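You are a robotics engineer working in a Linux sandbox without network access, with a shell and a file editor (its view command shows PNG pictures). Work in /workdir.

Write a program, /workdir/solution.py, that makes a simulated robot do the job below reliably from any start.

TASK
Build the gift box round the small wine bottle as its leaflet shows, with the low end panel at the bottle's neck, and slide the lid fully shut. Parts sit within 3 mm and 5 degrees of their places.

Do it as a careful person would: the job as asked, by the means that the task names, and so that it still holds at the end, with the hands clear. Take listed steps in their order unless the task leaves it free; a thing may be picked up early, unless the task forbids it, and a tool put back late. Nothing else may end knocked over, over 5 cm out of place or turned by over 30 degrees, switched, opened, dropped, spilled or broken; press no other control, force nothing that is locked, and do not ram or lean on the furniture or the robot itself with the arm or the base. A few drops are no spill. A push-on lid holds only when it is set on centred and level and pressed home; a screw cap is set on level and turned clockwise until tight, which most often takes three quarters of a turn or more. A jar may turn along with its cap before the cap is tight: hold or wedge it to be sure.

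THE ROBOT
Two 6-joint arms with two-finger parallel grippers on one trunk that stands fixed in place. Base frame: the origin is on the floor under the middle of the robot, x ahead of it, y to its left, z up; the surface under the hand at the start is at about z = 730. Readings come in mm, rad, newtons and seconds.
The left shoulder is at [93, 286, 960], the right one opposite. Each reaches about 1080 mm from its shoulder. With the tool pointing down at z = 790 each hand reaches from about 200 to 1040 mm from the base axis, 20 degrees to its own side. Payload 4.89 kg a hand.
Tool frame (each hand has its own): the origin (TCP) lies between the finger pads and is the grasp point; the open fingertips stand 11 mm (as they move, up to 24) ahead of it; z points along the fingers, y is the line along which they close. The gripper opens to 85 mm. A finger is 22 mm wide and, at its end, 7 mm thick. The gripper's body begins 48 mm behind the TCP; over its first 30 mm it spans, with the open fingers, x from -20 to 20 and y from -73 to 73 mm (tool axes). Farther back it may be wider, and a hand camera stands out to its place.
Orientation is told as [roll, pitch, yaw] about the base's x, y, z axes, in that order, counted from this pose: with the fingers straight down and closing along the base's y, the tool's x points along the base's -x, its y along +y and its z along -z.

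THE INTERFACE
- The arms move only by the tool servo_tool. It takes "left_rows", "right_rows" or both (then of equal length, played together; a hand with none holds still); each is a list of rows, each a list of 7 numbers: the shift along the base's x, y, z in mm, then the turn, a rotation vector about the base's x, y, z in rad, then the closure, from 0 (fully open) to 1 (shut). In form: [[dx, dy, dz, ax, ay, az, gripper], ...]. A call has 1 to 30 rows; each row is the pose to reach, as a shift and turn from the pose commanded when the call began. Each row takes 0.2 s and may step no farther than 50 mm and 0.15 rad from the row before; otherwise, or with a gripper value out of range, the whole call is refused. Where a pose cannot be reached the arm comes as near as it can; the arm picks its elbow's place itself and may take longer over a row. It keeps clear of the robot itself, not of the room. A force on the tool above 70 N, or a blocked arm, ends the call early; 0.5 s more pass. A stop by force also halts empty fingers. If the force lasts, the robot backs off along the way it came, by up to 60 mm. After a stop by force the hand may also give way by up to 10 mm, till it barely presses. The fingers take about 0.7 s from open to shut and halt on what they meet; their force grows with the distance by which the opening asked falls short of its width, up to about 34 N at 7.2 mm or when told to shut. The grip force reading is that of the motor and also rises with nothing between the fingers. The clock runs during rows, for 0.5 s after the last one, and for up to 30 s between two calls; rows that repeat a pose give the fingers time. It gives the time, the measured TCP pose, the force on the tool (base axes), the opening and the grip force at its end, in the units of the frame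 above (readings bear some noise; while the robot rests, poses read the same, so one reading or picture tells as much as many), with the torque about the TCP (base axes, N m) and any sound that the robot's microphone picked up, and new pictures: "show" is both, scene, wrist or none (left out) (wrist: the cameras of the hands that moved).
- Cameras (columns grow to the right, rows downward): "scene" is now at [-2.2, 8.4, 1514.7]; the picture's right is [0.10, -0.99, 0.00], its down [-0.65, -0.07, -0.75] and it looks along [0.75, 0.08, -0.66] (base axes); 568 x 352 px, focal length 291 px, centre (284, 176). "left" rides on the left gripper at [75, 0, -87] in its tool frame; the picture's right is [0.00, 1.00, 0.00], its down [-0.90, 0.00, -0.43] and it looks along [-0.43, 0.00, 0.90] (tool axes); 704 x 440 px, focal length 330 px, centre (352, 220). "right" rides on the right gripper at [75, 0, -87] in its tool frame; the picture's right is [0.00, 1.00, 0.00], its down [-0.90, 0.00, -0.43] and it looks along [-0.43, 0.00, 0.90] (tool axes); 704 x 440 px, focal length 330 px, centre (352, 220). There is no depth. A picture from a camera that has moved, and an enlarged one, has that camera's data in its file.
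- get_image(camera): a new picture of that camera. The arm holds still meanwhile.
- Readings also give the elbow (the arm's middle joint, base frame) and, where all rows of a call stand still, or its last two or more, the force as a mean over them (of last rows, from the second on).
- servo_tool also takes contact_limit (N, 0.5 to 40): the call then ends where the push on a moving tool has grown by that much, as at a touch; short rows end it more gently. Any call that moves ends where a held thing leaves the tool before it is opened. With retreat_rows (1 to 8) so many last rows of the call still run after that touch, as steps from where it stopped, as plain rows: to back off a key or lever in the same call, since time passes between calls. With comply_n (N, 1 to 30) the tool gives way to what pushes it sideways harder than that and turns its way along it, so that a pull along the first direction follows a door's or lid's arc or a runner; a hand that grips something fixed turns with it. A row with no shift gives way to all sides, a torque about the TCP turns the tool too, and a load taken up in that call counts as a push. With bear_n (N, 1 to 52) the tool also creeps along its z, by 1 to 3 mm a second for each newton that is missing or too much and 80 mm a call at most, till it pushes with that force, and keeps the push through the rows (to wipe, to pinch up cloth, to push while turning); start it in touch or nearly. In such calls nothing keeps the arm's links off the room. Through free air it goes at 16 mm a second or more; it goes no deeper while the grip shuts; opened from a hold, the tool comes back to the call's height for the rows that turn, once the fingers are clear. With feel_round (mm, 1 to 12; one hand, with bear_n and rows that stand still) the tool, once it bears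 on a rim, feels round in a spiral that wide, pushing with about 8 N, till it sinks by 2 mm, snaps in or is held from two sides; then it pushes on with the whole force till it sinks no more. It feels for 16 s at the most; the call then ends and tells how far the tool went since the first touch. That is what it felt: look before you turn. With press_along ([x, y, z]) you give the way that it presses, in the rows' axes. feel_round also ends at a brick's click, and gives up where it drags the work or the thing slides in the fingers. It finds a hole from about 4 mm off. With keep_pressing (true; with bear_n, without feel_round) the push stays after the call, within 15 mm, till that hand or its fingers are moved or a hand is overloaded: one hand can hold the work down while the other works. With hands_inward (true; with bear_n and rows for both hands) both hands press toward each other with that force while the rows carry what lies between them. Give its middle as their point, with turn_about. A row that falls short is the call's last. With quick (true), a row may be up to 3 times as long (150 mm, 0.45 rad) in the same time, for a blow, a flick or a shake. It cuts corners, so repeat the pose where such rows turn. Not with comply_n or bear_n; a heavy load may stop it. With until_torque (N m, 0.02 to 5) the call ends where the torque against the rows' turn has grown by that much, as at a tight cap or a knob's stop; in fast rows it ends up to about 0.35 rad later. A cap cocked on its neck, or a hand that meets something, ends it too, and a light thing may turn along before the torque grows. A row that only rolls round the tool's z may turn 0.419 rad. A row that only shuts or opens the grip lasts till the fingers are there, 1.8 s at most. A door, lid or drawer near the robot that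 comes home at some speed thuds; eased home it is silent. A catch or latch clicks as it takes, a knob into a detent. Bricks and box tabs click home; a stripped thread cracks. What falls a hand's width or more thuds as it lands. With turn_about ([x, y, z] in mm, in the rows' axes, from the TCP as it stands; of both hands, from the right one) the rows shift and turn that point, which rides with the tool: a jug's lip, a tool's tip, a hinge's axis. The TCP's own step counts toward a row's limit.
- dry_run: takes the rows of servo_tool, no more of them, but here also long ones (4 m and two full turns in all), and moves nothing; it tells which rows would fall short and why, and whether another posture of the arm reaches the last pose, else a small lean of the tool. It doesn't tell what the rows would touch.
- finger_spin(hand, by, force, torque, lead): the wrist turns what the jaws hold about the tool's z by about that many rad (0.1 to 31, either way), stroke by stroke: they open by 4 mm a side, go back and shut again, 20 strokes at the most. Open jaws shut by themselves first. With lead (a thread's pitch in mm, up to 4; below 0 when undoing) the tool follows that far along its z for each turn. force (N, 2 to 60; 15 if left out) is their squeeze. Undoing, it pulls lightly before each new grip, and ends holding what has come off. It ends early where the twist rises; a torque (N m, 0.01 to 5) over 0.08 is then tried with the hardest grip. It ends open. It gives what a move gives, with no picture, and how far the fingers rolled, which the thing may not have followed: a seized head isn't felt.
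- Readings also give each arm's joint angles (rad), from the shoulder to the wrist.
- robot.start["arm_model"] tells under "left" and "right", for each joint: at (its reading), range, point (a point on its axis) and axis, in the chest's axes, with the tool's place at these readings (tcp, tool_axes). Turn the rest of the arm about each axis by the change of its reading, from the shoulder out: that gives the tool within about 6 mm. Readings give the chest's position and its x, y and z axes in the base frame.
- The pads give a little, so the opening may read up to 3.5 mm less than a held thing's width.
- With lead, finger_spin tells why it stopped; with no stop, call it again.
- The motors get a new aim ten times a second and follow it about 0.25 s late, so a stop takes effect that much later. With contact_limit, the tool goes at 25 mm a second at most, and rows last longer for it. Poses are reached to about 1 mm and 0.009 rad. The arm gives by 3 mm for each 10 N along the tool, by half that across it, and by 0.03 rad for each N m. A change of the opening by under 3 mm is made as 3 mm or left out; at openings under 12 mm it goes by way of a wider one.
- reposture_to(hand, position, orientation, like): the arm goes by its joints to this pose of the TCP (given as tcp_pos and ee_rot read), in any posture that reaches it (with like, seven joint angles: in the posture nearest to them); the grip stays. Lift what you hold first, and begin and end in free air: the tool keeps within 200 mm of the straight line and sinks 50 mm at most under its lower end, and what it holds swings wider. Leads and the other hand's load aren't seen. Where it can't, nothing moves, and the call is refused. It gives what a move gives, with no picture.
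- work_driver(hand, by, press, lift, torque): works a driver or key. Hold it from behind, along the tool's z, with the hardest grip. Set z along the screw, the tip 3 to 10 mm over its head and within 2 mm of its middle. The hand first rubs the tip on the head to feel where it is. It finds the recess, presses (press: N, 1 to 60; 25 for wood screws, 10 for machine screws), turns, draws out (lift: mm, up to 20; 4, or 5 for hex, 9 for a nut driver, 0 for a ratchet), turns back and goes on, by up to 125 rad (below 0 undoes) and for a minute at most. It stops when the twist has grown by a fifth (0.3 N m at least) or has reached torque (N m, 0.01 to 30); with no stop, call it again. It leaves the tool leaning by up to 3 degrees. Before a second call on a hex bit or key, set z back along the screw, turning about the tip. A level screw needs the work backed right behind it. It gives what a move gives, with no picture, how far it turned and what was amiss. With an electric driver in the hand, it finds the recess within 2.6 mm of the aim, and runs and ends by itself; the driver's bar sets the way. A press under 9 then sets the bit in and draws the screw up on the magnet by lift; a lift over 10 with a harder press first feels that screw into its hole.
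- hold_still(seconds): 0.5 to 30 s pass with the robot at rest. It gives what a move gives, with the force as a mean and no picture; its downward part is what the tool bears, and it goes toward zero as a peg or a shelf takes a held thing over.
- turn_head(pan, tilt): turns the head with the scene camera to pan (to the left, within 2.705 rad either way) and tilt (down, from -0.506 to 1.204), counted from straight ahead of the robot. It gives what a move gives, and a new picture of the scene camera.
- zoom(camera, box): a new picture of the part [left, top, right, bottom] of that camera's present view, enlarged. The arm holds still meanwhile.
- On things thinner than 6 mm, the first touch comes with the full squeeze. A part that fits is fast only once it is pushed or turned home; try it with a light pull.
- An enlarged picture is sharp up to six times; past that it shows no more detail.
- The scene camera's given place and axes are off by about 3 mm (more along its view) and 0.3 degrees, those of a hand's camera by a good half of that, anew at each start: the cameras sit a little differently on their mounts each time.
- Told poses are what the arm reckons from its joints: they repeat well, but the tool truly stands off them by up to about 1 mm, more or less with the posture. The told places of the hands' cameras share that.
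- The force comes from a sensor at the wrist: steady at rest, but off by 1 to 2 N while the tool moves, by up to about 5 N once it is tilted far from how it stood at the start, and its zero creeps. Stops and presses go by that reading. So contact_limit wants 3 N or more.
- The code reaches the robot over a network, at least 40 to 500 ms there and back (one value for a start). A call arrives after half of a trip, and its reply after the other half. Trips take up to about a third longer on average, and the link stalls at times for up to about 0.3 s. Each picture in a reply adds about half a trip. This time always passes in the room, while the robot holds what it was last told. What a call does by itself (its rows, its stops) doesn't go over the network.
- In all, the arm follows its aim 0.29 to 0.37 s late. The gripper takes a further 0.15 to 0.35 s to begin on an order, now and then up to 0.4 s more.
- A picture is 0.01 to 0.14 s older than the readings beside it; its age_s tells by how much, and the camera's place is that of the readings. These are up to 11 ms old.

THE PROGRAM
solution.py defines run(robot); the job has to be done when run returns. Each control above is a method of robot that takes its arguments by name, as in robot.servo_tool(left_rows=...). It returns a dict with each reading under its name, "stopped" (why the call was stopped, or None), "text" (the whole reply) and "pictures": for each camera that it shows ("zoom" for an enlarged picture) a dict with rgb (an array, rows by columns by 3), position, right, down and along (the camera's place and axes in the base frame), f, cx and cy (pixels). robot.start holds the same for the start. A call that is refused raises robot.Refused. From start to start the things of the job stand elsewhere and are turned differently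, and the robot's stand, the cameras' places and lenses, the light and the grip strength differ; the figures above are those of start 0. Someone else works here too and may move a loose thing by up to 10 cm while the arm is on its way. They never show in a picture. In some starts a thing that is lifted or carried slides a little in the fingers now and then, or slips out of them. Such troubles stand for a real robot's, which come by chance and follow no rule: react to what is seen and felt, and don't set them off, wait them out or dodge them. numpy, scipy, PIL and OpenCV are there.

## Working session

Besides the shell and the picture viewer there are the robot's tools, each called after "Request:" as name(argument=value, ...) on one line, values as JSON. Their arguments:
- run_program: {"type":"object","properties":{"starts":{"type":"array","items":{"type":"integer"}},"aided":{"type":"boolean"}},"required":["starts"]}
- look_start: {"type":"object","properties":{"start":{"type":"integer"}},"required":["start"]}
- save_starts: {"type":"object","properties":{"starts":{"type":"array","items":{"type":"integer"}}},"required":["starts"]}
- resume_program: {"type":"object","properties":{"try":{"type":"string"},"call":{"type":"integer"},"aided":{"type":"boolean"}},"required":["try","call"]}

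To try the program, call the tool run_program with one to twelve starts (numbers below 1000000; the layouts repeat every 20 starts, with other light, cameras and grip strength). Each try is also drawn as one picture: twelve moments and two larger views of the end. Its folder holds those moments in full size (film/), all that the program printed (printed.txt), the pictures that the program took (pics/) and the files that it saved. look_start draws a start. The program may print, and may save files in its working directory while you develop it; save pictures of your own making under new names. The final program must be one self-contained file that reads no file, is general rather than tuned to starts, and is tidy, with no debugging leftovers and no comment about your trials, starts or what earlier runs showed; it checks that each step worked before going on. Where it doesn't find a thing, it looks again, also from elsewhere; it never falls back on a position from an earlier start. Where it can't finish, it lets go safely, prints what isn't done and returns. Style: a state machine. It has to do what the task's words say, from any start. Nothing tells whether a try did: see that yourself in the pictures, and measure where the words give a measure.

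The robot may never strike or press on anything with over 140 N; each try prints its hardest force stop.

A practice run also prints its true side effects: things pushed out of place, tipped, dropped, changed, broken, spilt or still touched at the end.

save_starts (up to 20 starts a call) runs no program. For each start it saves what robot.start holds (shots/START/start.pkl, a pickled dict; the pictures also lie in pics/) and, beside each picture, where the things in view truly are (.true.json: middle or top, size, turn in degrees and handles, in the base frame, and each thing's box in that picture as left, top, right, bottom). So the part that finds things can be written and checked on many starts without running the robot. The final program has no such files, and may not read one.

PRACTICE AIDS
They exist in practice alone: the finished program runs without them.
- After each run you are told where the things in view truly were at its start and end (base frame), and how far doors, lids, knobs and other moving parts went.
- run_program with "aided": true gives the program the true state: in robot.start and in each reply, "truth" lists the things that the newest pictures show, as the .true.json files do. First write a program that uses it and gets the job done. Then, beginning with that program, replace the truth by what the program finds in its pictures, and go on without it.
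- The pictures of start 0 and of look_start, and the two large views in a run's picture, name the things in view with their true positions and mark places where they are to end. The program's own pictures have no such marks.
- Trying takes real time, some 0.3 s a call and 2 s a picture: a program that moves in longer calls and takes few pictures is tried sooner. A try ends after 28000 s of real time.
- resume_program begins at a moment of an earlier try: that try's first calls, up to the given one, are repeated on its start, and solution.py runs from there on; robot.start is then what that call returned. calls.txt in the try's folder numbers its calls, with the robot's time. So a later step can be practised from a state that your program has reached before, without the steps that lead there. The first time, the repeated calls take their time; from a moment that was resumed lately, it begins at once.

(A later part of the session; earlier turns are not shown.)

```bash
cd /workdir; ls; ls dev dev/src; wc -l dev/src/*.py; cat dev/src/a_geometry.py dev/src/b_models.py
```

```text
dev
pics
runs
shots
solution.py
start0
tab.py
tab.txt
dev:
__pycache__
brief.py
build.sh
core.py
cpl.py
dbg.py
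ed.py
ex.py
geo.py
lg.sh
logged.py
mont.py
ov.py
replay.py
shim.py
src
st.py
t10.py
t11.py
t12.py
t13.py
t2.py
t3.py
t4.py
t5.py
t6.py
t7.py
t8.py
t9.py
t_cal.py

dev/src:
a_geometry.py
b_models.py
c_vision.py
d_arm.py
e_bench.py
f_planner.py
g_job.py
  159 dev/src/a_geometry.py
  238 dev/src/b_models.py
  239 dev/src/c_vision.py
  238 dev/src/d_arm.py
  293 dev/src/e_bench.py
  262 dev/src/f_planner.py
  450 dev/src/g_job.py
 1879 total
"""Builds the wine gift box round its bottle, in the order of the leaflet, and slides the lid shut.

Every thing has a model made of boxes and edges. The edges are fitted to the pictures to tell
where it is; the boxes tell what hides it and what a hand would run into. Lengths are in mm,
angles in degrees unless they are named as rad, poses are 4 x 4 matrices in the base frame.
"""
import contextlib
import functools
import itertools
from dataclasses import dataclass

import cv2
import numpy as np
from scipy.spatial.transform import Rotation

X, Y, Z = np.eye(3)


# ---------------------------------------------------------------------------- poses and boxes

def frame(at=(0, 0, 0), turn=(0, 0, 0)):
    """The pose at a point, turned by a rotation vector in degrees."""
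    pose = np.eye(4)
    pose[:3, :3] = Rotation.from_rotvec(np.radians(turn)).as_matrix()
    pose[:3, 3] = at
    return pose


def level(x, y, z, yaw=0.0):
    return frame((x, y, z), yaw * Z)


def from_axes(x, y, z, at):
    return np.vstack([np.column_stack([x, y, z, at]), [0, 0, 0, 1]])


def inverse(pose):
    return np.linalg.inv(pose)


def shifted(pose, by):
    return frame(by) @ pose


def backed(pose, by):
    """A tool pose drawn back along its fingers."""
    return pose @ frame(-by * Z)


def placed(pose, points):
    return np.asarray(points, float) @ pose[:3, :3].T + pose[:3, 3]


def unit(vectors):
    vectors = np.asarray(vectors, float)
    return vectors / np.maximum(np.linalg.norm(vectors, axis=-1, keepdims=True), 1e-9)


def cross(a, b):
    """The cross product of two single vectors, much faster than numpy's."""
    return np.array([a[1] * b[2] - a[2] * b[1], a[2] * b[0] - a[0] * b[2], a[0] * b[1] - a[1] * b[0]])


def turn_between(start, end):
    """The rotation vector, in degrees and base axes, that turns one pose into the other."""
    return np.degrees(Rotation.from_matrix(end[:3, :3] @ start[:3, :3].T).as_rotvec())


def apart(start, end):
    """Distance and angle between two poses."""
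    return np.linalg.norm(end[:3, 3] - start[:3, 3]), np.linalg.norm(turn_between(start, end))


def is_near(first, second, distance, angle):
    return np.all(np.less(apart(first, second), (distance, angle)))


def angle_between(a, b):
    return np.degrees(np.arccos(np.clip(unit(a) @ unit(b), -1, 1)))


def heading(direction):
    return np.degrees(np.arctan2(direction[1], direction[0]))


def blend(start, end, share, extra_turns=0):
    """A pose on the way between two others; the turn about the vertical may go the long way."""
    whole = Rotation.from_matrix(end[:3, :3] @ start[:3, :3].T)
    quat = whole.as_quat(canonical=True)
    twist = np.degrees(2 * np.arctan2(quat[2], quat[3]))
    swing = turn_between(start, frame(turn=-twist * Z) @ end)
    pose = frame(turn=share * (twist + 360 * extra_turns) * Z) @ frame(turn=share * swing) @ start
    pose[:3, 3] = start[:3, 3] + share * (end[:3, 3] - start[:3, 3])
    return pose


def boxes(*spans):
    """Boxes from (x0, x1, y0, y1, z0, z1). Each is five rows: its axes, middle and half size."""
    spans = np.reshape(spans, (-1, 3, 2)).astype(float)
    axes = np.tile(np.eye(3), (len(spans), 1, 1))
    half = np.abs(spans[..., 1] - spans[..., 0]) / 2
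    return np.concatenate([axes, spans.mean(2)[:, None], half[:, None]], 1)


def beam(start, end, across, width, depth):
    """A box from one point to another, `width` wide along the direction `across`."""
    start, end = np.asarray(start, float), np.asarray(end, float)
    along = unit(end - start)
    third = unit(cross(along, across))
    half = np.array([np.linalg.norm(end - start), width, depth]) / 2
    return np.array([[along, cross(third, along), third, (start + end) / 2, half]])


def placed_boxes(pose, group):
    moved = group.copy()
    moved[:, :4] = group[:, :4] @ pose[:3, :3].T
    moved[:, 3] += pose[:3, 3]
    return moved


def grown(group, by):
    bigger = group.copy()
    bigger[:, 4] += by
    return bigger


def corners(group):
    signs = np.array(list(itertools.product((-1, 1), repeat=3)))
    return group[:, None, 3] + (signs * group[:, None, 4]) @ group[:, :3]


def clearance(first, second):
    """The least gap between two groups of boxes, by separating axes; at most 60."""
    span = [np.einsum('nij,ni->nj', np.abs(g[:, :3]), g[:, 4]) for g in (first, second)]
    rough = np.abs(first[:, None, 3] - second[None, :, 3]) - span[0][:, None] - span[1][None]
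    near = np.nonzero(rough.max(2) < 60)
    if not len(near[0]):
        return 60.0
    a, b = first[near[0]], second[near[1]]
    crossed = np.cross(a[:, :3, None], b[:, None, :3]).reshape(-1, 9, 3)
    axes = np.concatenate([a[:, :3], b[:, :3], unit(crossed)], 1)
    gaps = np.abs(np.einsum('nkj,nj->nk', axes, b[:, 3] - a[:, 3]))
    for g in (a, b):
        gaps -= np.einsum('nki,ni->nk', np.abs(axes @ g[:, :3].transpose(0, 2, 1)), g[:, 4])
    gaps[:, 6:][np.linalg.norm(crossed, axis=2) < 1e-3] = -np.inf
    return min(60.0, gaps.max(1).min())


def hidden(eye, points, group):
    """Which points have one of the boxes between them and the eye."""
    origin = np.einsum('mij,mj->mi', group[:, :3], eye - group[:, 3])
    rays = np.einsum('mij,nj->nmi', group[:, :3], points - eye)
    rays[np.abs(rays) < 1e-9] = 1e-9
    half = group[:, 4] - 0.4
    low, high = (-half - origin) / rays, (half - origin) / rays
    enters, leaves = np.minimum(low, high).max(2), np.maximum(low, high).min(2)
    return ((enters < leaves) & (enters > 0) & (enters < 0.998)).any(1)


# ---------------------------------------------------------------------------- models of the things

def edge(start, end, normal_a, normal_b):
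    """Marks along an edge. Each is four rows: point, direction, the normals of its two faces.

    Long edges are marked more thinly, so that they don't outvote the short ones.
    """
    length = np.linalg.norm(end - start)
    count = int(1.8 * np.sqrt(length))
    points = start + np.outer((np.arange(count) + 0.5) / count, end - start)
    return np.array([[point, (end - start) / length, normal_a, normal_b] for point in points])


def prism(outline, low, high, axes=(X, Y, Z)):
    """Marks on the outer edges of a counter-clockwise outline drawn out along the third axis."""
    ring = np.array(outline, float) @ np.array(axes[:2])
    up = axes[2]
    sides = unit(np.roll(ring, -1, 0) - ring)
    normal = np.cross(axes[0], axes[1])
    outward = np.cross(sides, normal)
    marks = []
    for k, (point, following) in enumerate(zip(ring, np.roll(ring, -1, 0))):
        marks.append(edge(point + low * up, following + low * up, outward[k], -up))
        marks.append(edge(point + high * up, following + high * up, outward[k], up))
        if np.cross(sides[k - 1], sides[k]) @ normal > 0.6:
            marks.append(edge(point + low * up, point + high * up, outward[k - 1], outward[k]))
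    return np.concatenate(marks)


def block(x0, x1, y0, y1, z0, z1):
    return prism([(x0, y0), (x1, y0), (x1, y1), (x0, y1)], z0, z1)


def rim(x, y, half_x, half_y):
    """Marks round a rectangle that is seen from above at z = 0."""
    marks = block(x - half_x, x + half_x, y - half_y, y + half_y, -10, 0)
    marks = marks[marks[:, 0, 2] == 0]
    marks[:, 2:] = Z
    return marks


class Shape:
    """A solid: `solids` are its boxes and `marks` lie on its edges."""

    def __init__(self, spans, marks=None):
        self.solids = boxes(*spans)
        self.marks = np.concatenate(marks or [block(*span) for span in spans])
        self.corners = corners(self.solids).reshape(-1, 3)
        self.middle = (self.corners.min(0) + self.corners.max(0)) / 2

    def marks_for(self, eye):
        """The marks that are turned to an eye, given in the shape's own frame."""
        sight = unit(eye - self.marks[:, 0])
        facing = np.einsum('nkj,nj->nk', self.marks[:, 2:], sight)
        outline = (facing.max(1) > 0.02) & (facing.min(1) <= 0.02)
        return self.marks[outline | (facing.min(1) > 0.15)]


class BottleShape(Shape):
    """A solid of revolution about z, whose outline depends on where it is seen from."""
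    PROFILE = np.array([(0, 26), (107, 26), (142, 13), (157, 13), (158, 13.3), (196, 13.3)])

    def __init__(self):
        spans = [(-a, a, -b, b, 0, 110) for a, b in ((26, 8), (8, 26), (22, 16), (16, 22))]
        spans += [(-17, 17, -17, 17, 110, 130), (-13, 13, -7, 7, 130, 196), (-7, 7, -13, 13, 130, 196)]
        rings = []
        for radius, z, end in ((26, 0, -Z), (13.3, 158, None), (13.3, 196, Z)):
            for angle in np.arange(0, 2 * np.pi, 2.5 / radius):
                out = np.cos(angle) * X + np.sin(angle) * Y
                rings.append([[radius * out + z * Z, np.cross(Z, out), out, out if end is None else end]])
        super().__init__(spans, rings)

    def marks_for(self, eye):
        z = np.arange(2.0, 195, 4.0)
        radius = np.interp(z, *self.PROFILE.T)
        slope = (np.interp(z + 2, *self.PROFILE.T) - np.interp(z - 2, *self.PROFILE.T)) / 4
        cosine = (radius + slope * (eye[2] - z)) / np.hypot(eye[0], eye[1])
        z, radius, slope, cosine = (v[np.abs(cosine) < 0.95] for v in (z, radius, slope, cosine))
        marks = [super().marks_for(eye)]
        for side in (-1, 1):
            angle = np.arctan2(eye[1], eye[0]) + side * np.arccos(cosine)
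            out = np.outer(np.cos(angle), X) + np.outer(np.sin(angle), Y)
            points = radius[:, None] * out + np.outer(z, Z)
            marks.append(np.stack([points, unit(slope[:, None] * out + Z), out, out], 1))
        return np.concatenate(marks)


def cradle_shape(half, height, radius):
    """A plate whose notch is an arc round the bottle's axis, which lies 40 above its foot."""
    limit = np.arccos((40 - height) / radius)
    arc = [(radius * np.sin(a), 40 - radius * np.cos(a)) for a in np.linspace(limit, -limit, 8)]
    outline = [(-half, 0), (half, 0), (half, height), *arc, (-half, height)]
    spans = [(-half, half, -4, 4, 0, 40 - radius)]
    spans += [(s * arc[0][0], s * half, -4, 4, 0, height) for s in (-1, 1)]
    spans += [(s * arc[2][0], s * half, -4, 4, 0, arc[2][1]) for s in (-1, 1)]
    return Shape(spans, [prism(outline, -4, 4, (X, Z, Y))])


def post_shape():
    """Grooves run down the +x and +y faces; z = 0 is the shoulder above the tenon."""
    outline = [(-9, -9), (9, -9), (9, -3.3), (4.7, -3.3), (4.7, 3.3), (9, 3.3), (9, 9),
               (3.3, 9), (3.3, 4.7), (-3.3, 4.7), (-3.3, 9), (-9, 9)]
    tenon = (-6, 6, -6, 6, -7.5, 0)
    spans = [(-9, 4.7, -9, 4.7, 0, 76), (0, 9, -9, -3.3, 0, 76), (-9, -3.3, 0, 9, 0, 76),
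             (3.3, 9, 3.3, 9, 0, 76), tenon]
    below = block(-6, 6, -6, 6, -7, 0)
    return Shape(spans, [prism(outline, 0, 76), below[below[:, 0, 2] < 0]])


def lid_shape():
    """The tapered nose is at -x and the handle at +x; z = 0 is the underside."""
    outline = [(-111, -40.5), (-107, -42.5), (111, -42.5), (111, 42.5), (-107, 42.5), (-111, 40.5)]
    plate = prism(outline, 0, 6)
    nose = plate[:, 0, 0] < -110
    plate[nose, 0, 2] = 1.2 + 0.6 * plate[nose, 0, 2]
    spans = [(-111, 111, -42.5, 42.5, 0, 6), (94.5, 110.5, -26, 26, 6, 22)]
    return Shape(spans, [plate, block(95, 110, -25.5, 25.5, 6, 21.5)])


@dataclass(frozen=True, eq=False)
class Kind:
    """A sort of part.

    spots: points inside it that show its material. ups: its axes that can point up when it
    lies loose. sites: where fingers can take it, best first, each the axis along which they
    close and the box between them. twins: turns about z that leave it as it was. lookalikes:
    turns about z that change it only a little. entries: how far before its seat it meets the
    box, each time anew. pauses: how far before its seat it is looked at again. way_out: the
    floor's direction from which it comes. play: how far it may lie off its seat: along the
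    floor's y, upward, and as a lean. joint: what holds it in the box. sag: how far its weight
    may tilt it against the pads.
    """
    name: str
    shape: Shape
    material: str
    spots: tuple
    ups: tuple
    sites: tuple
    twins: tuple = (0,)
    lookalikes: tuple = ()
    entries: tuple = (7.5,)
    pauses: tuple = ()
    way_out: tuple = (0, 0, 1)
    play: tuple = (0.4, 3.0, 1.5)
    joint: str = 'cradles'
    sag: float = 0.25


def panel_kind(name, shape, half, height, face, twins):
    sites = [(1, (x - 11, x + 11, *face, height - 18, height)) for x in (0, -half / 2, half / 2)]
    sites += [(2, (x - 11, x + 11, -3, 3, 0, height)) for x in (0, -half / 2, half / 2)]
    spots = [(x * half, 0, z * height) for x in (0, -0.8, 0.8) for z in (0.45, 0.15, 0.7)]
    return Kind(name, shape, 'pine', tuple(spots), (Z, Y, -Y, -Z), tuple(sites), twins,
                entries=(76.0,), pauses=(80.0,), joint='grooves')


# Plates have x along their length, y across their faces and z = 0 at their lower edge.
POST = Kind('corner post', post_shape(), 'walnut', tuple((0, 0, z) for z in (38, 8, 23, 53, 68)),
            (X, -X, Y, -Y, Z, -Z),
            tuple((axis, (-9, 9, -9, 9, z, z + 30)) for z in (46, 23) for axis in (0, 1)),
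            lookalikes=(90, 180, 270), play=(0.4, 3.0, 3.0), joint='socket')
FOOT_CRADLE = Kind('foot cradle', cradle_shape(35, 27, 26.4), 'cherry',
                   ((0, 0, 7), (-15, 0, 8), (15, 0, 8), (-29, 0, 7), (29, 0, 7), (-29, 0, 20), (29, 0, 20)),
                   (Z, Y, -Z),
                   ((0, (-35, 35, -4, 4, 11, 27)), (0, (-35, 35, -4, 4, 0, 16)),
                    (1, (9, 31, -4, 4, 10, 21)), (1, (-31, -9, -4, 4, 10, 21))),
                   (0, 180), play=(0.4, 3.0, 3.0), joint='socket')
NECK_CRADLE = Kind('neck cradle', cradle_shape(22, 37, 13.4), 'cherry',
                   ((0, 0, 15), (-16, 0, 7), (16, 0, 7), (-17, 0, 28), (17, 0, 28)), (Z, Y, -Z, X),
                   ((1, (-11, 11, -4, 4, 11, 29)), (0, (-22, 22, -4, 4, 15, 37))),
                   (0, 180), play=(0.4, 3.0, 3.0), joint='socket')
BOTTLE = Kind('bottle', BottleShape(), 'capsule', ((0, 0, 178), (0, 0, 166), (0, 0, 190)), (Z, Y),
              ((0, (-26, 26, -9, 9, 67, 89)), (0, (-26, 26, -9, 9, 82, 104))), tuple(range(0, 360, 10)),
              entries=(10.0,), play=(3.0, 3.0, 1.5))
SIDE_PANEL = panel_kind('side panel', Shape([(-103, 103, -3, 3, 0, 76), (-98.6, 98.6, 3, 13, 71, 76),
                                             (-98.6, 98.6, 3, 13, 58.7, 64.7)]), 103, 76, (-3, 13), (0,))
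TALL_PANEL = panel_kind('tall end panel', Shape([(-47, 47, -3, 3, 0, 76)]), 47, 76, (-4, 4), (0, 180))
LOW_PANEL = panel_kind('low end panel', Shape([(-47, 47, -3, 3, 0, 64)]), 47, 64, (-3, 3), (0, 180))
LID = Kind('lid', lid_shape(), 'pine', tuple((x, y, 3) for x in (0, -90, 70) for y in (0, -30, 30)), (Z,),
           ((0, (94.5, 110.5, -11, 11, 7, 22)),),
           entries=(222.0, 204.0, 6.0), pauses=(180.0, 100.0, 25.0), way_out=(0, -1, 0), play=(3.0, 0.2, 0.1),
           joint='rails', sag=0.5)

# The box floor has z = 0 at its top and the bottle's foot towards +y.
FLOOR = Shape([(-67, 67, -123, 123, -14, 0)],
              [rim(0, 0, 67, 123), rim(0, 60, 35.2, 4.2), rim(0, -72, 22.2, 4.2)]
              + [rim(x, y, 6.2, 6.2) for x in (-52, 52) for y in (-108, 108)])

# The leaflet's steps, each with its part's seat in the floor's frame.
STEPS = [(POST, level(52, 108, 0, 180)), (POST, level(52, -108, 0, 90)),
         (POST, level(-52, 108, 0, -90)), (POST, level(-52, -108, 0, 0)),
         (FOOT_CRADLE, level(0, 60, -7.7)), (NECK_CRADLE, level(0, -72, -7.7)),
         (BOTTLE, frame((0, 98, 32), 90 * X)),
         (SIDE_PANEL, level(52, 0, 0, 90)), (SIDE_PANEL, level(-52, 0, 0, -90)),
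         (TALL_PANEL, level(0, 108, 0)), (LOW_PANEL, level(0, -108, 0)),
         (LID, level(0, -6, 64.8, -90))]

# The kit's frame is that of the floor as it is laid out on the board.
TABLE_HEIGHT, TABLE_TOP, BOARD_TOP = 730.0, -26.0, -14.0
BOARD = Shape([(-170, 140, -440, 440, TABLE_TOP, BOARD_TOP)])
RACK_SPANS = [(-148, -112, -395, -185, BOARD_TOP, 0), (-135, -84, 177, 423, BOARD_TOP, -1),
              (-84, 75, 177, 423, BOARD_TOP, 11)]
RACKS = Shape(RACK_SPANS + [(-56, 16, -385, -190, BOARD_TOP, 2)], [block(*span) for span in RACK_SPANS])
TABLE_AND_LEAFLETS = np.concatenate([boxes((-900, 900, -1200, 1200, -90, TABLE_TOP)),
                                     beam((161, 0, -28), (307, 0, 237), Y, 880, 8)])
RACKED = [(POST, level(-130, y, 0, yaw)) for y, yaw in ((-215, 0), (-265, -90), (-315, -90), (-365, 180))]
RACKED += [(NECK_CRADLE, level(-115, 236, -9, -90)), (SIDE_PANEL, level(50, 300, -9, -90)),
           (SIDE_PANEL, level(-5, 300, -9, -90)), (TALL_PANEL, level(-60, 236, -9, -90)),
           (LOW_PANEL, level(-60, 364, -9, -90)), (LID, level(-20, -286, 2, -90))]


class Body:
    """A shape at the pose where it is believed to be, with its material if that is the same all over."""

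    def __init__(self, shape, pose, material=None):
        self.shape, self.pose, self.material = shape, pose, material

    @property
    def solids(self):
        return placed_boxes(self.pose, self.shape.solids)

    @property
    def middle(self):
        return placed(self.pose, self.shape.middle)

    @property
    def corners(self):
        return placed(self.pose, self.shape.corners)


class Part(Body):
    """A part of the kit; `step` is the number of the step that built it in, if one has."""

    def __init__(self, kind, pose):
        super().__init__(kind.shape, pose, {BOTTLE: None, SIDE_PANEL: 'wood'}.get(kind, kind.material))
        self.kind, self.step = kind, None
```

```bash
cd /workdir; cat dev/src/c_vision.py dev/src/d_arm.py
```

```text
# ---------------------------------------------------------------------------- fitting models to pictures

EDGE_CONTRAST = 0.025
GAMMA = 2.2

# For each material: the logarithms of red and of blue over green, how far they may stray,
# and the least and greatest logarithm of green.
MATERIALS = {'teal': (-0.36, 0.03, 0.2, 3.0, 6.0), 'pine': (0.18, -0.29, 0.19, 3.3, 6.0),
             'walnut': (0.3, -0.25, 0.25, 0.0, 4.55), 'cherry': (0.5, -0.39, 0.26, 2.0, 4.9),
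             'wood': (0.24, -0.27, 0.27, 0.0, 6.0), 'capsule': (1.3, 0.2, 0.8, 0.0, 5.0)}
FLOOR_TINT = np.array([1.14, 1.0, 0.765])


def likeness(colours, material):
    """For each colour, from 0 to 1, how well it suits a material."""
    red, blue, stray, darkest, brightest = MATERIALS[material]
    logs = np.log(colours + 5)
    green = logs[..., 1]
    off = np.hypot(logs[..., 0] - green - red, logs[..., 2] - green - blue)
    shade = np.minimum(green - darkest, brightest - green)
    return np.clip(np.minimum(3 * (1.15 - off / stray), 1 + 4 * shade), 0, 1)


class View:
    """A picture with its camera's pose, and the boxes of the robot that stood in it."""

    def __init__(self, picture, pose, gains, robot_solids):
        self.pose = pose
        light = (picture['rgb'] * gains).astype(np.float32) ** GAMMA
        self.image = cv2.GaussianBlur(light, (0, 0), 0.8) ** (1 / GAMMA)
        self.size = np.array(self.image.shape[1::-1])
        self.focal = picture['f']
        self.centre = np.array([picture['cx'], picture['cy']]) - 0.5
        self.robot_solids = robot_solids

    @property
    def eye(self):
        return self.pose[:3, 3]

    def project(self, points):
        local = (points - self.eye) @ self.pose[:3, :3]
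        return self.centre + self.focal * local[..., :2] / np.maximum(local[..., 2:], 1e-3)

    def on_plane(self, pixels, z):
        """Where the rays through these pixels meet the level plane at z."""
        flat = (np.asarray(pixels, float) - self.centre) / self.focal
        rays = flat @ self.pose[:3, :2].T + self.pose[:3, 2]
        return self.eye + rays * ((z - self.eye[2]) / np.minimum(rays[..., 2:], -1e-3))

    def shows(self, points, solids):
        """Which points lie in the picture and are hidden neither by the boxes nor by the robot."""
        pixels = self.project(points)
        seen = ((pixels > 4) & (pixels < self.size - 5)).all(-1)
        seen[seen] = ~hidden(self.eye, points[seen], np.concatenate([solids, self.robot_solids]))
        return seen

    def sample(self, pixels):
        pixels = pixels.astype(np.float32)
        return cv2.remap(self.image, pixels[..., 0], pixels[..., 1], cv2.INTER_LINEAR,
                         borderMode=cv2.BORDER_REPLICATE)

    def read(self, values, points):
        """Looks up a map of the picture's size where the points appear; 0 outside it."""
        pixels = np.rint(self.project(points)).astype(int)
        inside = ((pixels >= 0) & (pixels < self.size)).all(-1)
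        pixels[~inside] = 0
        return values[pixels[..., 1], pixels[..., 0]] * inside

    def edge_maps(self, blur):
        """For eight directions across an edge, how clear such an edge is near each pixel."""
        brightness = np.linalg.norm(self.image, axis=2) + 60
        down, right = np.gradient(self.image, axis=(0, 1))
        changes = [np.linalg.norm(right * np.cos(a) + down * np.sin(a), axis=2) / brightness
                   for a in np.arange(8) * np.pi / 8]
        maps = [np.clip((changes[k] - changes[k - 4] - EDGE_CONTRAST / 2) / 0.05, 0, 1) for k in range(8)]
        disc = cv2.getStructuringElement(cv2.MORPH_ELLIPSE, (2 * int(blur / 2) + 1,) * 2)
        return [cv2.GaussianBlur(cv2.dilate(merit.astype(np.float32), disc), (0, 0), blur) for merit in maps]


class Trace:
    """The edges of one body as they should appear in one view, and what the picture has there."""

    def __init__(self, view, body, solids):
        self.view, self.body = view, body
        marks = body.shape.marks_for(placed(inverse(body.pose), view.eye))
        points = placed(body.pose, marks[:, 0])
        ahead = view.project(points + 0.5 * marks[:, 1] @ body.pose[:3, :3].T)
        pixels = view.project(points)
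        keep = view.shows(points, solids)
        depth = np.linalg.norm(points - view.eye, axis=1)
        keep &= np.linalg.norm(ahead - pixels, axis=1) > 0.1 * view.focal / depth
        self.points, self.pixels = marks[keep, 0], pixels[keep]
        self.along = unit(ahead - pixels)[keep]
        self.across = self.along[:, ::-1] * (-1, 1)
        inside = view.project(points - 0.5 * marks[:, 2:].sum(1) @ body.pose[:3, :3].T) - pixels
        self.across[np.einsum('nj,nj->n', inside[keep], self.across) < 0] *= -1
        self.found = self.strength = None

    def __len__(self):
        return len(self.points)

    def contrast(self, reach):
        """Across each mark, from -reach to reach pixels: the change of light, the relative change
        of colour, and how well the colour a little farther in suits the body."""
        steps = np.arange(-reach - 1, reach + 4)
        line = self.pixels[:, None] + steps[:, None] * self.across[:, None]
        colours = sum(self.view.sample(line + k * self.along[:, None]) for k in (-1.5, 0, 1.5)) / 3
        before, after = colours[:, :-4], colours[:, 2:-2]
        change = np.linalg.norm(after ** GAMMA - before ** GAMMA, axis=2)
        relative = np.linalg.norm(after - before, axis=2) / 2 / (np.linalg.norm(colours[:, 1:-3], axis=2) + 60)
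        suits = likeness(colours, self.body.material) if self.body.material else np.ones(line.shape[:2])
        return change, relative, np.maximum(suits[:, 3:-1], suits[:, 4:]).clip(0.25)

    def match(self, reach):
        """Finds for each mark the most telling edge within reach."""
        change, relative, suits = self.contrast(reach + 1)
        before, here, after, relative = change[:, :-2], change[:, 1:-1], change[:, 2:], relative[:, 1:-1]
        steps = np.arange(-reach, reach + 1)
        peaks = ((here >= before) & (here > after) & (relative > EDGE_CONTRAST)) * suits[:, 1:-1]
        merit = peaks * np.minimum(relative, 0.15) * np.exp(-(steps / (reach + 0.5)) ** 2)
        best = (np.arange(len(self)), merit.argmax(1))
        bend = np.minimum(before[best] - 2 * here[best] + after[best], -1e-9)
        offset = steps[best[1]] + np.clip((before[best] - after[best]) / (2 * bend), -1, 1)
        self.found = self.pixels + offset[:, None] * self.across
        self.strength = peaks[best] * np.minimum(relative[best] / 0.08, 1)

    def misses(self):
        pixels = self.view.project(placed(self.body.pose, self.points))
        return np.einsum('nj,nj->n', self.found - pixels, self.across)

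    def slopes(self, freedom):
        """Pixels across each edge for each of the six motions of a freedom."""
        points = placed(self.body.pose, self.points)
        axes = self.view.pose[:3, :3]
        local = (points - self.view.eye) @ axes
        depth_part = -np.einsum('nj,nj->n', self.across, local[:, :2] / local[:, 2:])
        pull = self.view.focal / local[:, 2:] * np.column_stack([self.across, depth_part]) @ axes.T
        result = np.zeros((len(self), 6))
        for mover, sign in ((self.body, 1), (self.view, -1)):
            if mover in freedom.pivots:
                pivot = freedom.pivots[mover] @ freedom.motion
                result[:, :3] += sign * pull @ pivot[:3, :3]
                result[:, 3:] += sign * np.radians(np.cross(points - pivot[:3, 3], pull) @ pivot[:3, :3])
        return result


class Freedom:
    """Lets bodies or cameras shift and turn together, each way by about its spread.

    The six motions are counted in the pivot's axes; without a pivot, in each mover's own.
    """

    def __init__(self, movers, spread, pivot=None):
        self.pivots = {mover: mover.pose if pivot is None else pivot for mover in movers}
        self.starts = {mover: mover.pose for mover in movers}
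        self.spread = np.maximum(spread, 1e-3)
        self.value = np.zeros(6)

    @property
    def motion(self):
        return frame(self.value[:3], self.value[3:])

    def add(self, change):
        self.value = self.value + change
        for mover, pivot in self.pivots.items():
            mover.pose = pivot @ self.motion @ inverse(pivot) @ self.starts[mover]


def traces_of(views, bodies, scenery):
    solids = np.concatenate([body.solids for body in dict.fromkeys([*bodies, *scenery])])
    traces = [Trace(view, body, solids) for view in views for body in bodies]
    return [trace for trace in traces if len(trace)]


def grid(*ranges):
    """All combinations of some ranges; each is 0 or (from, to, step)."""
    axes = [np.arange(r[0], r[1] + r[2] / 2, r[2]) if r else [0.0] for r in ranges]
    return np.array(list(itertools.product(*axes)))


def scores(traces, freedom, changes, slack):
    """How well the edges would lie on contrast after each change, give or take `slack` mm."""
    total = np.zeros(len(changes))
    for trace in traces:
        moves = changes @ trace.slopes(freedom).T
        reach = int(min(np.abs(moves).max(), 90)) + 2
        _, relative, suits = trace.contrast(reach)
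        merit = suits * np.clip((relative - EDGE_CONTRAST / 2) / 0.06, 0, 1)
        blur = max(0.7, slack * trace.view.focal / np.linalg.norm(trace.body.middle - trace.view.eye))
        merit = cv2.GaussianBlur(merit, (int(6 * blur) | 1, 1), blur)
        index = np.clip(np.rint(moves).astype(int) + reach, 0, 2 * reach)
        total += merit[np.arange(len(trace)), index].sum(1)
    return total


def search(views, bodies, scenery, freedom, changes, slack=0.7):
    """Moves a freedom to the best of many trial changes, as a start for `fit`.

    Where the pictures leave a doubt, things are taken to have stayed in place.
    """
    total = scores(traces_of(views, bodies, scenery), freedom, changes, slack)
    total += 3 * np.exp(-np.sum((freedom.value + changes) ** 2, 1) / 8)
    freedom.add(changes[total.argmax()])


def fit(views, bodies, scenery, freedoms, reaches=(6, 4, 2, 2)):
    """Moves the freedoms till the bodies' edges lie on those of the pictures.

    Blur makes a body look a little fatter or thinner all round; that much is left out.
    """
    weight = np.concatenate([1 / freedom.spread ** 2 for freedom in freedoms])
    for reach in reaches:
        traces = traces_of(views, bodies, scenery)
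        for trace in traces:
            trace.match(reach)
        for _ in range(3):
            normal = np.diag(weight)
            pull = -weight * np.concatenate([freedom.value for freedom in freedoms])
            for trace in traces:
                misses = trace.misses()
                trust = trace.strength / (1 + (misses / (0.3 * reach)) ** 2)
                slopes = np.hstack([trace.slopes(freedom) for freedom in freedoms])
                weighted = slopes.T * trust - np.outer(trust @ slopes, trust) / (trust.sum() + 8)
                normal = normal + weighted @ slopes
                pull = pull + weighted @ misses
            for freedom, change in zip(freedoms, np.linalg.solve(normal, pull).reshape(-1, 6)):
                freedom.add(change)


def support(views, bodies, scenery, within=1.3):
    """The share of the bodies' visible edges that the pictures confirm."""
    traces = traces_of(views, bodies, scenery)
    confirmed = 0
    for trace in traces:
        trace.match(2)
        confirmed += np.sum((trace.strength > 0) & (np.abs(trace.misses()) < within))
    return confirmed / max(20, sum(map(len, traces)))


# ---------------------------------------------------------------------------- the arms and cameras

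FULL_OPENING = 85.0
TOOL_DOWN = np.diag([-1.0, 1.0, -1.0, 1.0])
HAND_CAMERA = frame((75, 0, -87), -25.5 * Y) @ frame(turn=90 * Z)


class Setback(Exception):
    """A step went wrong; the message tells how."""


def told_pose(picture):
    pose = from_axes(*(picture[key] for key in ('right', 'down', 'along', 'position')))
    pose[:3, :3] = Rotation.from_matrix(pose[:3, :3]).as_matrix()
    return pose


def fingertip(opening):
    """How far ahead of the TCP the fingertips stand; they swing on links of 57 mm."""
    return 24 - 57.15 + np.sqrt(57.15 ** 2 - (opening / 2 - 6.2) ** 2)


@functools.lru_cache(None)
def finger_solids(opening):
    tip, inner = fingertip(opening), opening / 2
    spans = []
    for s in (-1, 1):
        spans += [(-11, 11, s * inner, s * (inner + 7), tip - 38, tip),
                  (-7.5, 7.5, s * (inner + 7), s * (inner + 14), tip - 42, tip - 7)]
    return boxes(*spans)


@functools.lru_cache(None)
def palm_solids(opening):
    """Finger links, gripper body, camera and the box opposite the camera, in the tool frame."""
    tip, inner = fingertip(opening), opening / 2
    swing = 0.57 - np.arcsin((inner - 6.2) / 57.15)
    links = [((inner + 12, tip - 38), (inner + 27, tip - 57), 28), ((inner + 8, tip - 43), (13, -84), 39),
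             ((inner + 23, tip - 52), (31 + 33 * np.cos(swing), -95 + 32 * np.sin(swing)), 28)]
    group = [boxes((-20, 20, -30, 30, -80, -48), (-20, 20, -64, 64, -96, -64), (-38, 38, -40, 40, -200, -76),
                   (62, 100, -16, 16, -122, -81), (-57, -30, -25, 25, -130, -78))]
    for s, (start, end, width) in itertools.product((-1, 1), links):
        group.append(beam((0, s * start[0], start[1]), (0, s * end[0], end[1]), X, width, 13))
    return np.concatenate(group)


@dataclass
class Posture:
    """How much reach an arm has left, how far its wrist is spun, and the beams along its links."""
    spare_reach: float
    spin: float
    beams: list

    def links(self):
        return np.concatenate([beam(start, end, across, size, size) for start, end, across, size in self.beams])


class Arm:
    """One arm: its kinematics, its latest readings, what it holds and the rows that move it."""

    def __init__(self, robot, name):
        self.robot, self.name = robot, name
        self.side = 1 if name == 'left' else -1
        model = robot.start['arm_model'][name]
        points, axes = np.array(model['point']), np.array(model['axis'])
        self.base = points[0] + robot.start['chest position']
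        self.upper = np.linalg.norm(cross(points[3] - points[1], axes[1]))
        self.fore = np.linalg.norm(cross(points[4] - points[3], axes[1]))
        self.offset = (points[5] - points[0]) @ axes[1]
        self.wrist = abs((points[6] - points[5]) @ axes[5])
        self.hand = abs((np.array(model['tcp']) - points[5]) @ axes[6])
        self.spin_limit = np.degrees(model['range'][6][1]) - 5
        self.load = self.hold = None
        self.bias, self.sightings = np.zeros(3), 0
        self.read(robot.start)
        self.sight(robot.start['pictures'][name])
        self.aim, self.checks = self.pose, 3
        self.asked = FULL_OPENING if self.opening > 80 else 0.0

    def read(self, reply):
        turn = Rotation.from_euler('xyz', reply[self.name + '_ee_rot']).as_rotvec(degrees=True)
        self.reading = frame(reply[self.name + '_tcp_pos'], turn) @ TOOL_DOWN
        self.opening = float(np.clip(reply[self.name + '_opening'], 0, FULL_OPENING))
        self.believe(shifted(self.reading, self.bias))

    def sight(self, picture):
        """Takes the tool's pose from that of its camera, which is steadier than the readings."""
        self.believe(told_pose(picture) @ inverse(HAND_CAMERA))
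        self.sightings += 1
        self.bias = self.bias + (self.pose[:3, 3] - self.reading[:3, 3] - self.bias) / self.sightings

    def believe(self, pose):
        self.pose = pose
        if self.load:
            self.load.pose = pose @ self.hold

    def carry(self, part):
        """From now on the part rides with the tool as it stands; None for an empty hand."""
        self.load = part
        self.hold = inverse(self.pose) @ part.pose if part else None

    def check_aim(self):
        """In free air the tool stands at its aim, give or take; the mean of such checks tells the aim."""
        self.checks += 1
        self.aim = blend(self.aim, self.pose, 1 / self.checks)

    def upward_force(self):
        reply = self.robot.hold_still(seconds=0.8)
        return reply[self.name + '_ft_force'][2]

    def posture(self, pose):
        """The elbow-up posture for a tool pose; None if it is out of reach or near a lock."""
        tool = pose[:3, 2]
        centre = pose[:3, 3] - self.hand * tool
        out = (centre - self.base)[:2]
        if np.linalg.norm(out) < 300:
            return None
        bearing = np.arctan2(out[1], out[0]) - np.arcsin(self.offset / np.linalg.norm(out))
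        ahead = np.cos(bearing) * X + np.sin(bearing) * Y
        aside = cross(Z, ahead)
        link = cross(tool, aside)
        if np.linalg.norm(link) < 0.35:
            return None
        link = unit(link)
        knuckle = centre - self.wrist * link
        root = knuckle - self.offset * aside
        reach = np.linalg.norm(root - self.base)
        spare = self.upper + self.fore - reach
        spin = np.degrees(np.arctan2(cross(link, pose[:3, 0]) @ tool, -link @ pose[:3, 0]))
        if spare < 6 or abs(spin) > self.spin_limit:
            return None
        line = (root - self.base) / reach
        foot = (reach ** 2 + self.upper ** 2 - self.fore ** 2) / (2 * reach)
        elbow = self.base + foot * line + np.sqrt(self.upper ** 2 - foot ** 2) * cross(line, aside)
        inward = np.sign(self.offset) * aside
        return Posture(spare, spin, [
            (centre - 60 * tool, centre + 60 * tool, link, 84), (knuckle - 60 * link, centre, aside, 84),
            (root - 60 * inward, knuckle, link, 84), (elbow, root, aside, 90),
            (elbow - 45 * inward, elbow + 205 * inward, line, 120),
            (self.base + 138 * inward, elbow + 138 * inward, aside, 130)])

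    @property
    def solids(self):
        """The boxes of the arm and hand as they stand."""
        hand = np.concatenate([finger_solids(round(self.opening)), palm_solids(round(self.opening))])
        posture = self.posture(self.pose)
        return np.concatenate([placed_boxes(self.pose, hand)] + ([posture.links] if posture else []))

    def follow(self, poses, **options):
        """Runs through poses, one for each row; tells why it stopped, if it did.

        Rows count from the aim: the pose last asked for, which the tool only comes near to.
        After a stop the aim is known only roughly.
        """
        closure = 1 - self.asked / FULL_OPENING
        for first in range(0, len(poses), 29):
            chunk = poses[first:first + 29]
            rows = [[*(pose[:3, 3] - self.aim[:3, 3]), *np.radians(turn_between(self.aim, pose)), closure]
                    for pose in chunk + chunk[-1:]]
            reply = self.robot.servo_tool(**{self.name + '_rows': np.array(rows).tolist()}, show='none', **options)
            self.read(reply)
            stopped = reply['stopped'] or (None if is_near(self.pose, chunk[-1], 10, 5) else 'the arm fell short')
            if stopped:
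                self.aim, self.checks = self.pose, 0
                return stopped
            self.aim = chunk[-1]
        if not options and np.linalg.norm(rows[-1][:3]) > 20:
            self.check_aim()
        return None

    def line(self, goal, step=30.0, **options):
        return self.follow(between(self.aim, goal, step), **options)

    def set_opening(self, opening):
        self.asked = float(np.clip(opening, 0, FULL_OPENING))
        self.follow([self.aim] * 2)


def between(start, end, step=30.0, extra_turns=0):
    """Poses on a straight line, at most `step` mm and 7 degrees apart; the last is the end."""
    turned = sum(apart(blend(start, end, k / 4, extra_turns), blend(start, end, (k + 1) / 4, extra_turns))[1]
                 for k in range(4))
    count = int(max(apart(start, end)[0] / step, turned / min(7.0, step)) - 0.01) + 1
    return [blend(start, end, k / count, extra_turns) for k in range(1, count + 1)]


class Cameras:
    """Takes pictures and corrects their told poses by what calibration has found."""

    def __init__(self, robot, arms):
        self.robot, self.arms = robot, arms
        names = ['scene'] + [arm.name for arm in arms]
        self.mounts = {name: np.eye(4) for name in names}
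        self.gains = {name: np.ones(3) for name in names}
        self.whole = {name: self.view(name, robot.start['pictures'][name]) for name in names}

    def view(self, name, picture):
        robot_solids = grown(np.concatenate([arm.solids for arm in self.arms]), 2.0)
        return View(picture, told_pose(picture) @ self.mounts[name], self.gains[name], robot_solids)

    def balance(self, name, views, floor):
        """Takes the colour cast out of a camera's pictures, by the pine of the floor in the first."""
        points = placed(floor.pose, list(itertools.product(range(-40, 41, 10), range(-50, 41, 10), (0,))))
        colour = np.median(views[0].sample(views[0].project(points)[None])[0], 0)
        gains = np.clip(FLOOR_TINT * colour[1] / colour, 0.85, 1.18)
        self.gains[name] = self.gains[name] * gains
        for view in views:
            view.image *= gains

    def hand(self, arm):
        picture = self.robot.get_image(camera=arm.name)['pictures'][arm.name]
        arm.sight(picture)
        return self.view(arm.name, picture)

    def turn_head(self, pan, tilt):
        self.whole['scene'] = self.view('scene', self.robot.turn_head(pan=pan, tilt=tilt)['pictures']['scene'])
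        return self.whole['scene']

    def zoom(self, name, points):
        """The part of a camera's view that shows these points, enlarged."""
        size, pixels = self.whole[name].size, self.whole[name].project(points)
        low, high = pixels.min(0) - 4, pixels.max(0) + 4
        extent = size * np.clip(np.max((high - low) / size), 1 / 6, 1)
        corner = np.clip((low + high - extent) / 2, 0, size - extent)
        box = [int(value) for value in (*corner, *(corner + extent))]
        return self.view(name, self.robot.zoom(camera=name, box=box)['pictures']['zoom'])

    def all_round(self, arm, points):
        """Pictures of some points from the hand that is near them, the head and the other hand."""
        views = [self.hand(arm), self.zoom('scene', points)]
        for other in self.arms:
            if other is not arm and not other.load:
                self.whole[other.name].pose = other.pose @ HAND_CAMERA
                views.append(self.zoom(other.name, points))
        return views
```

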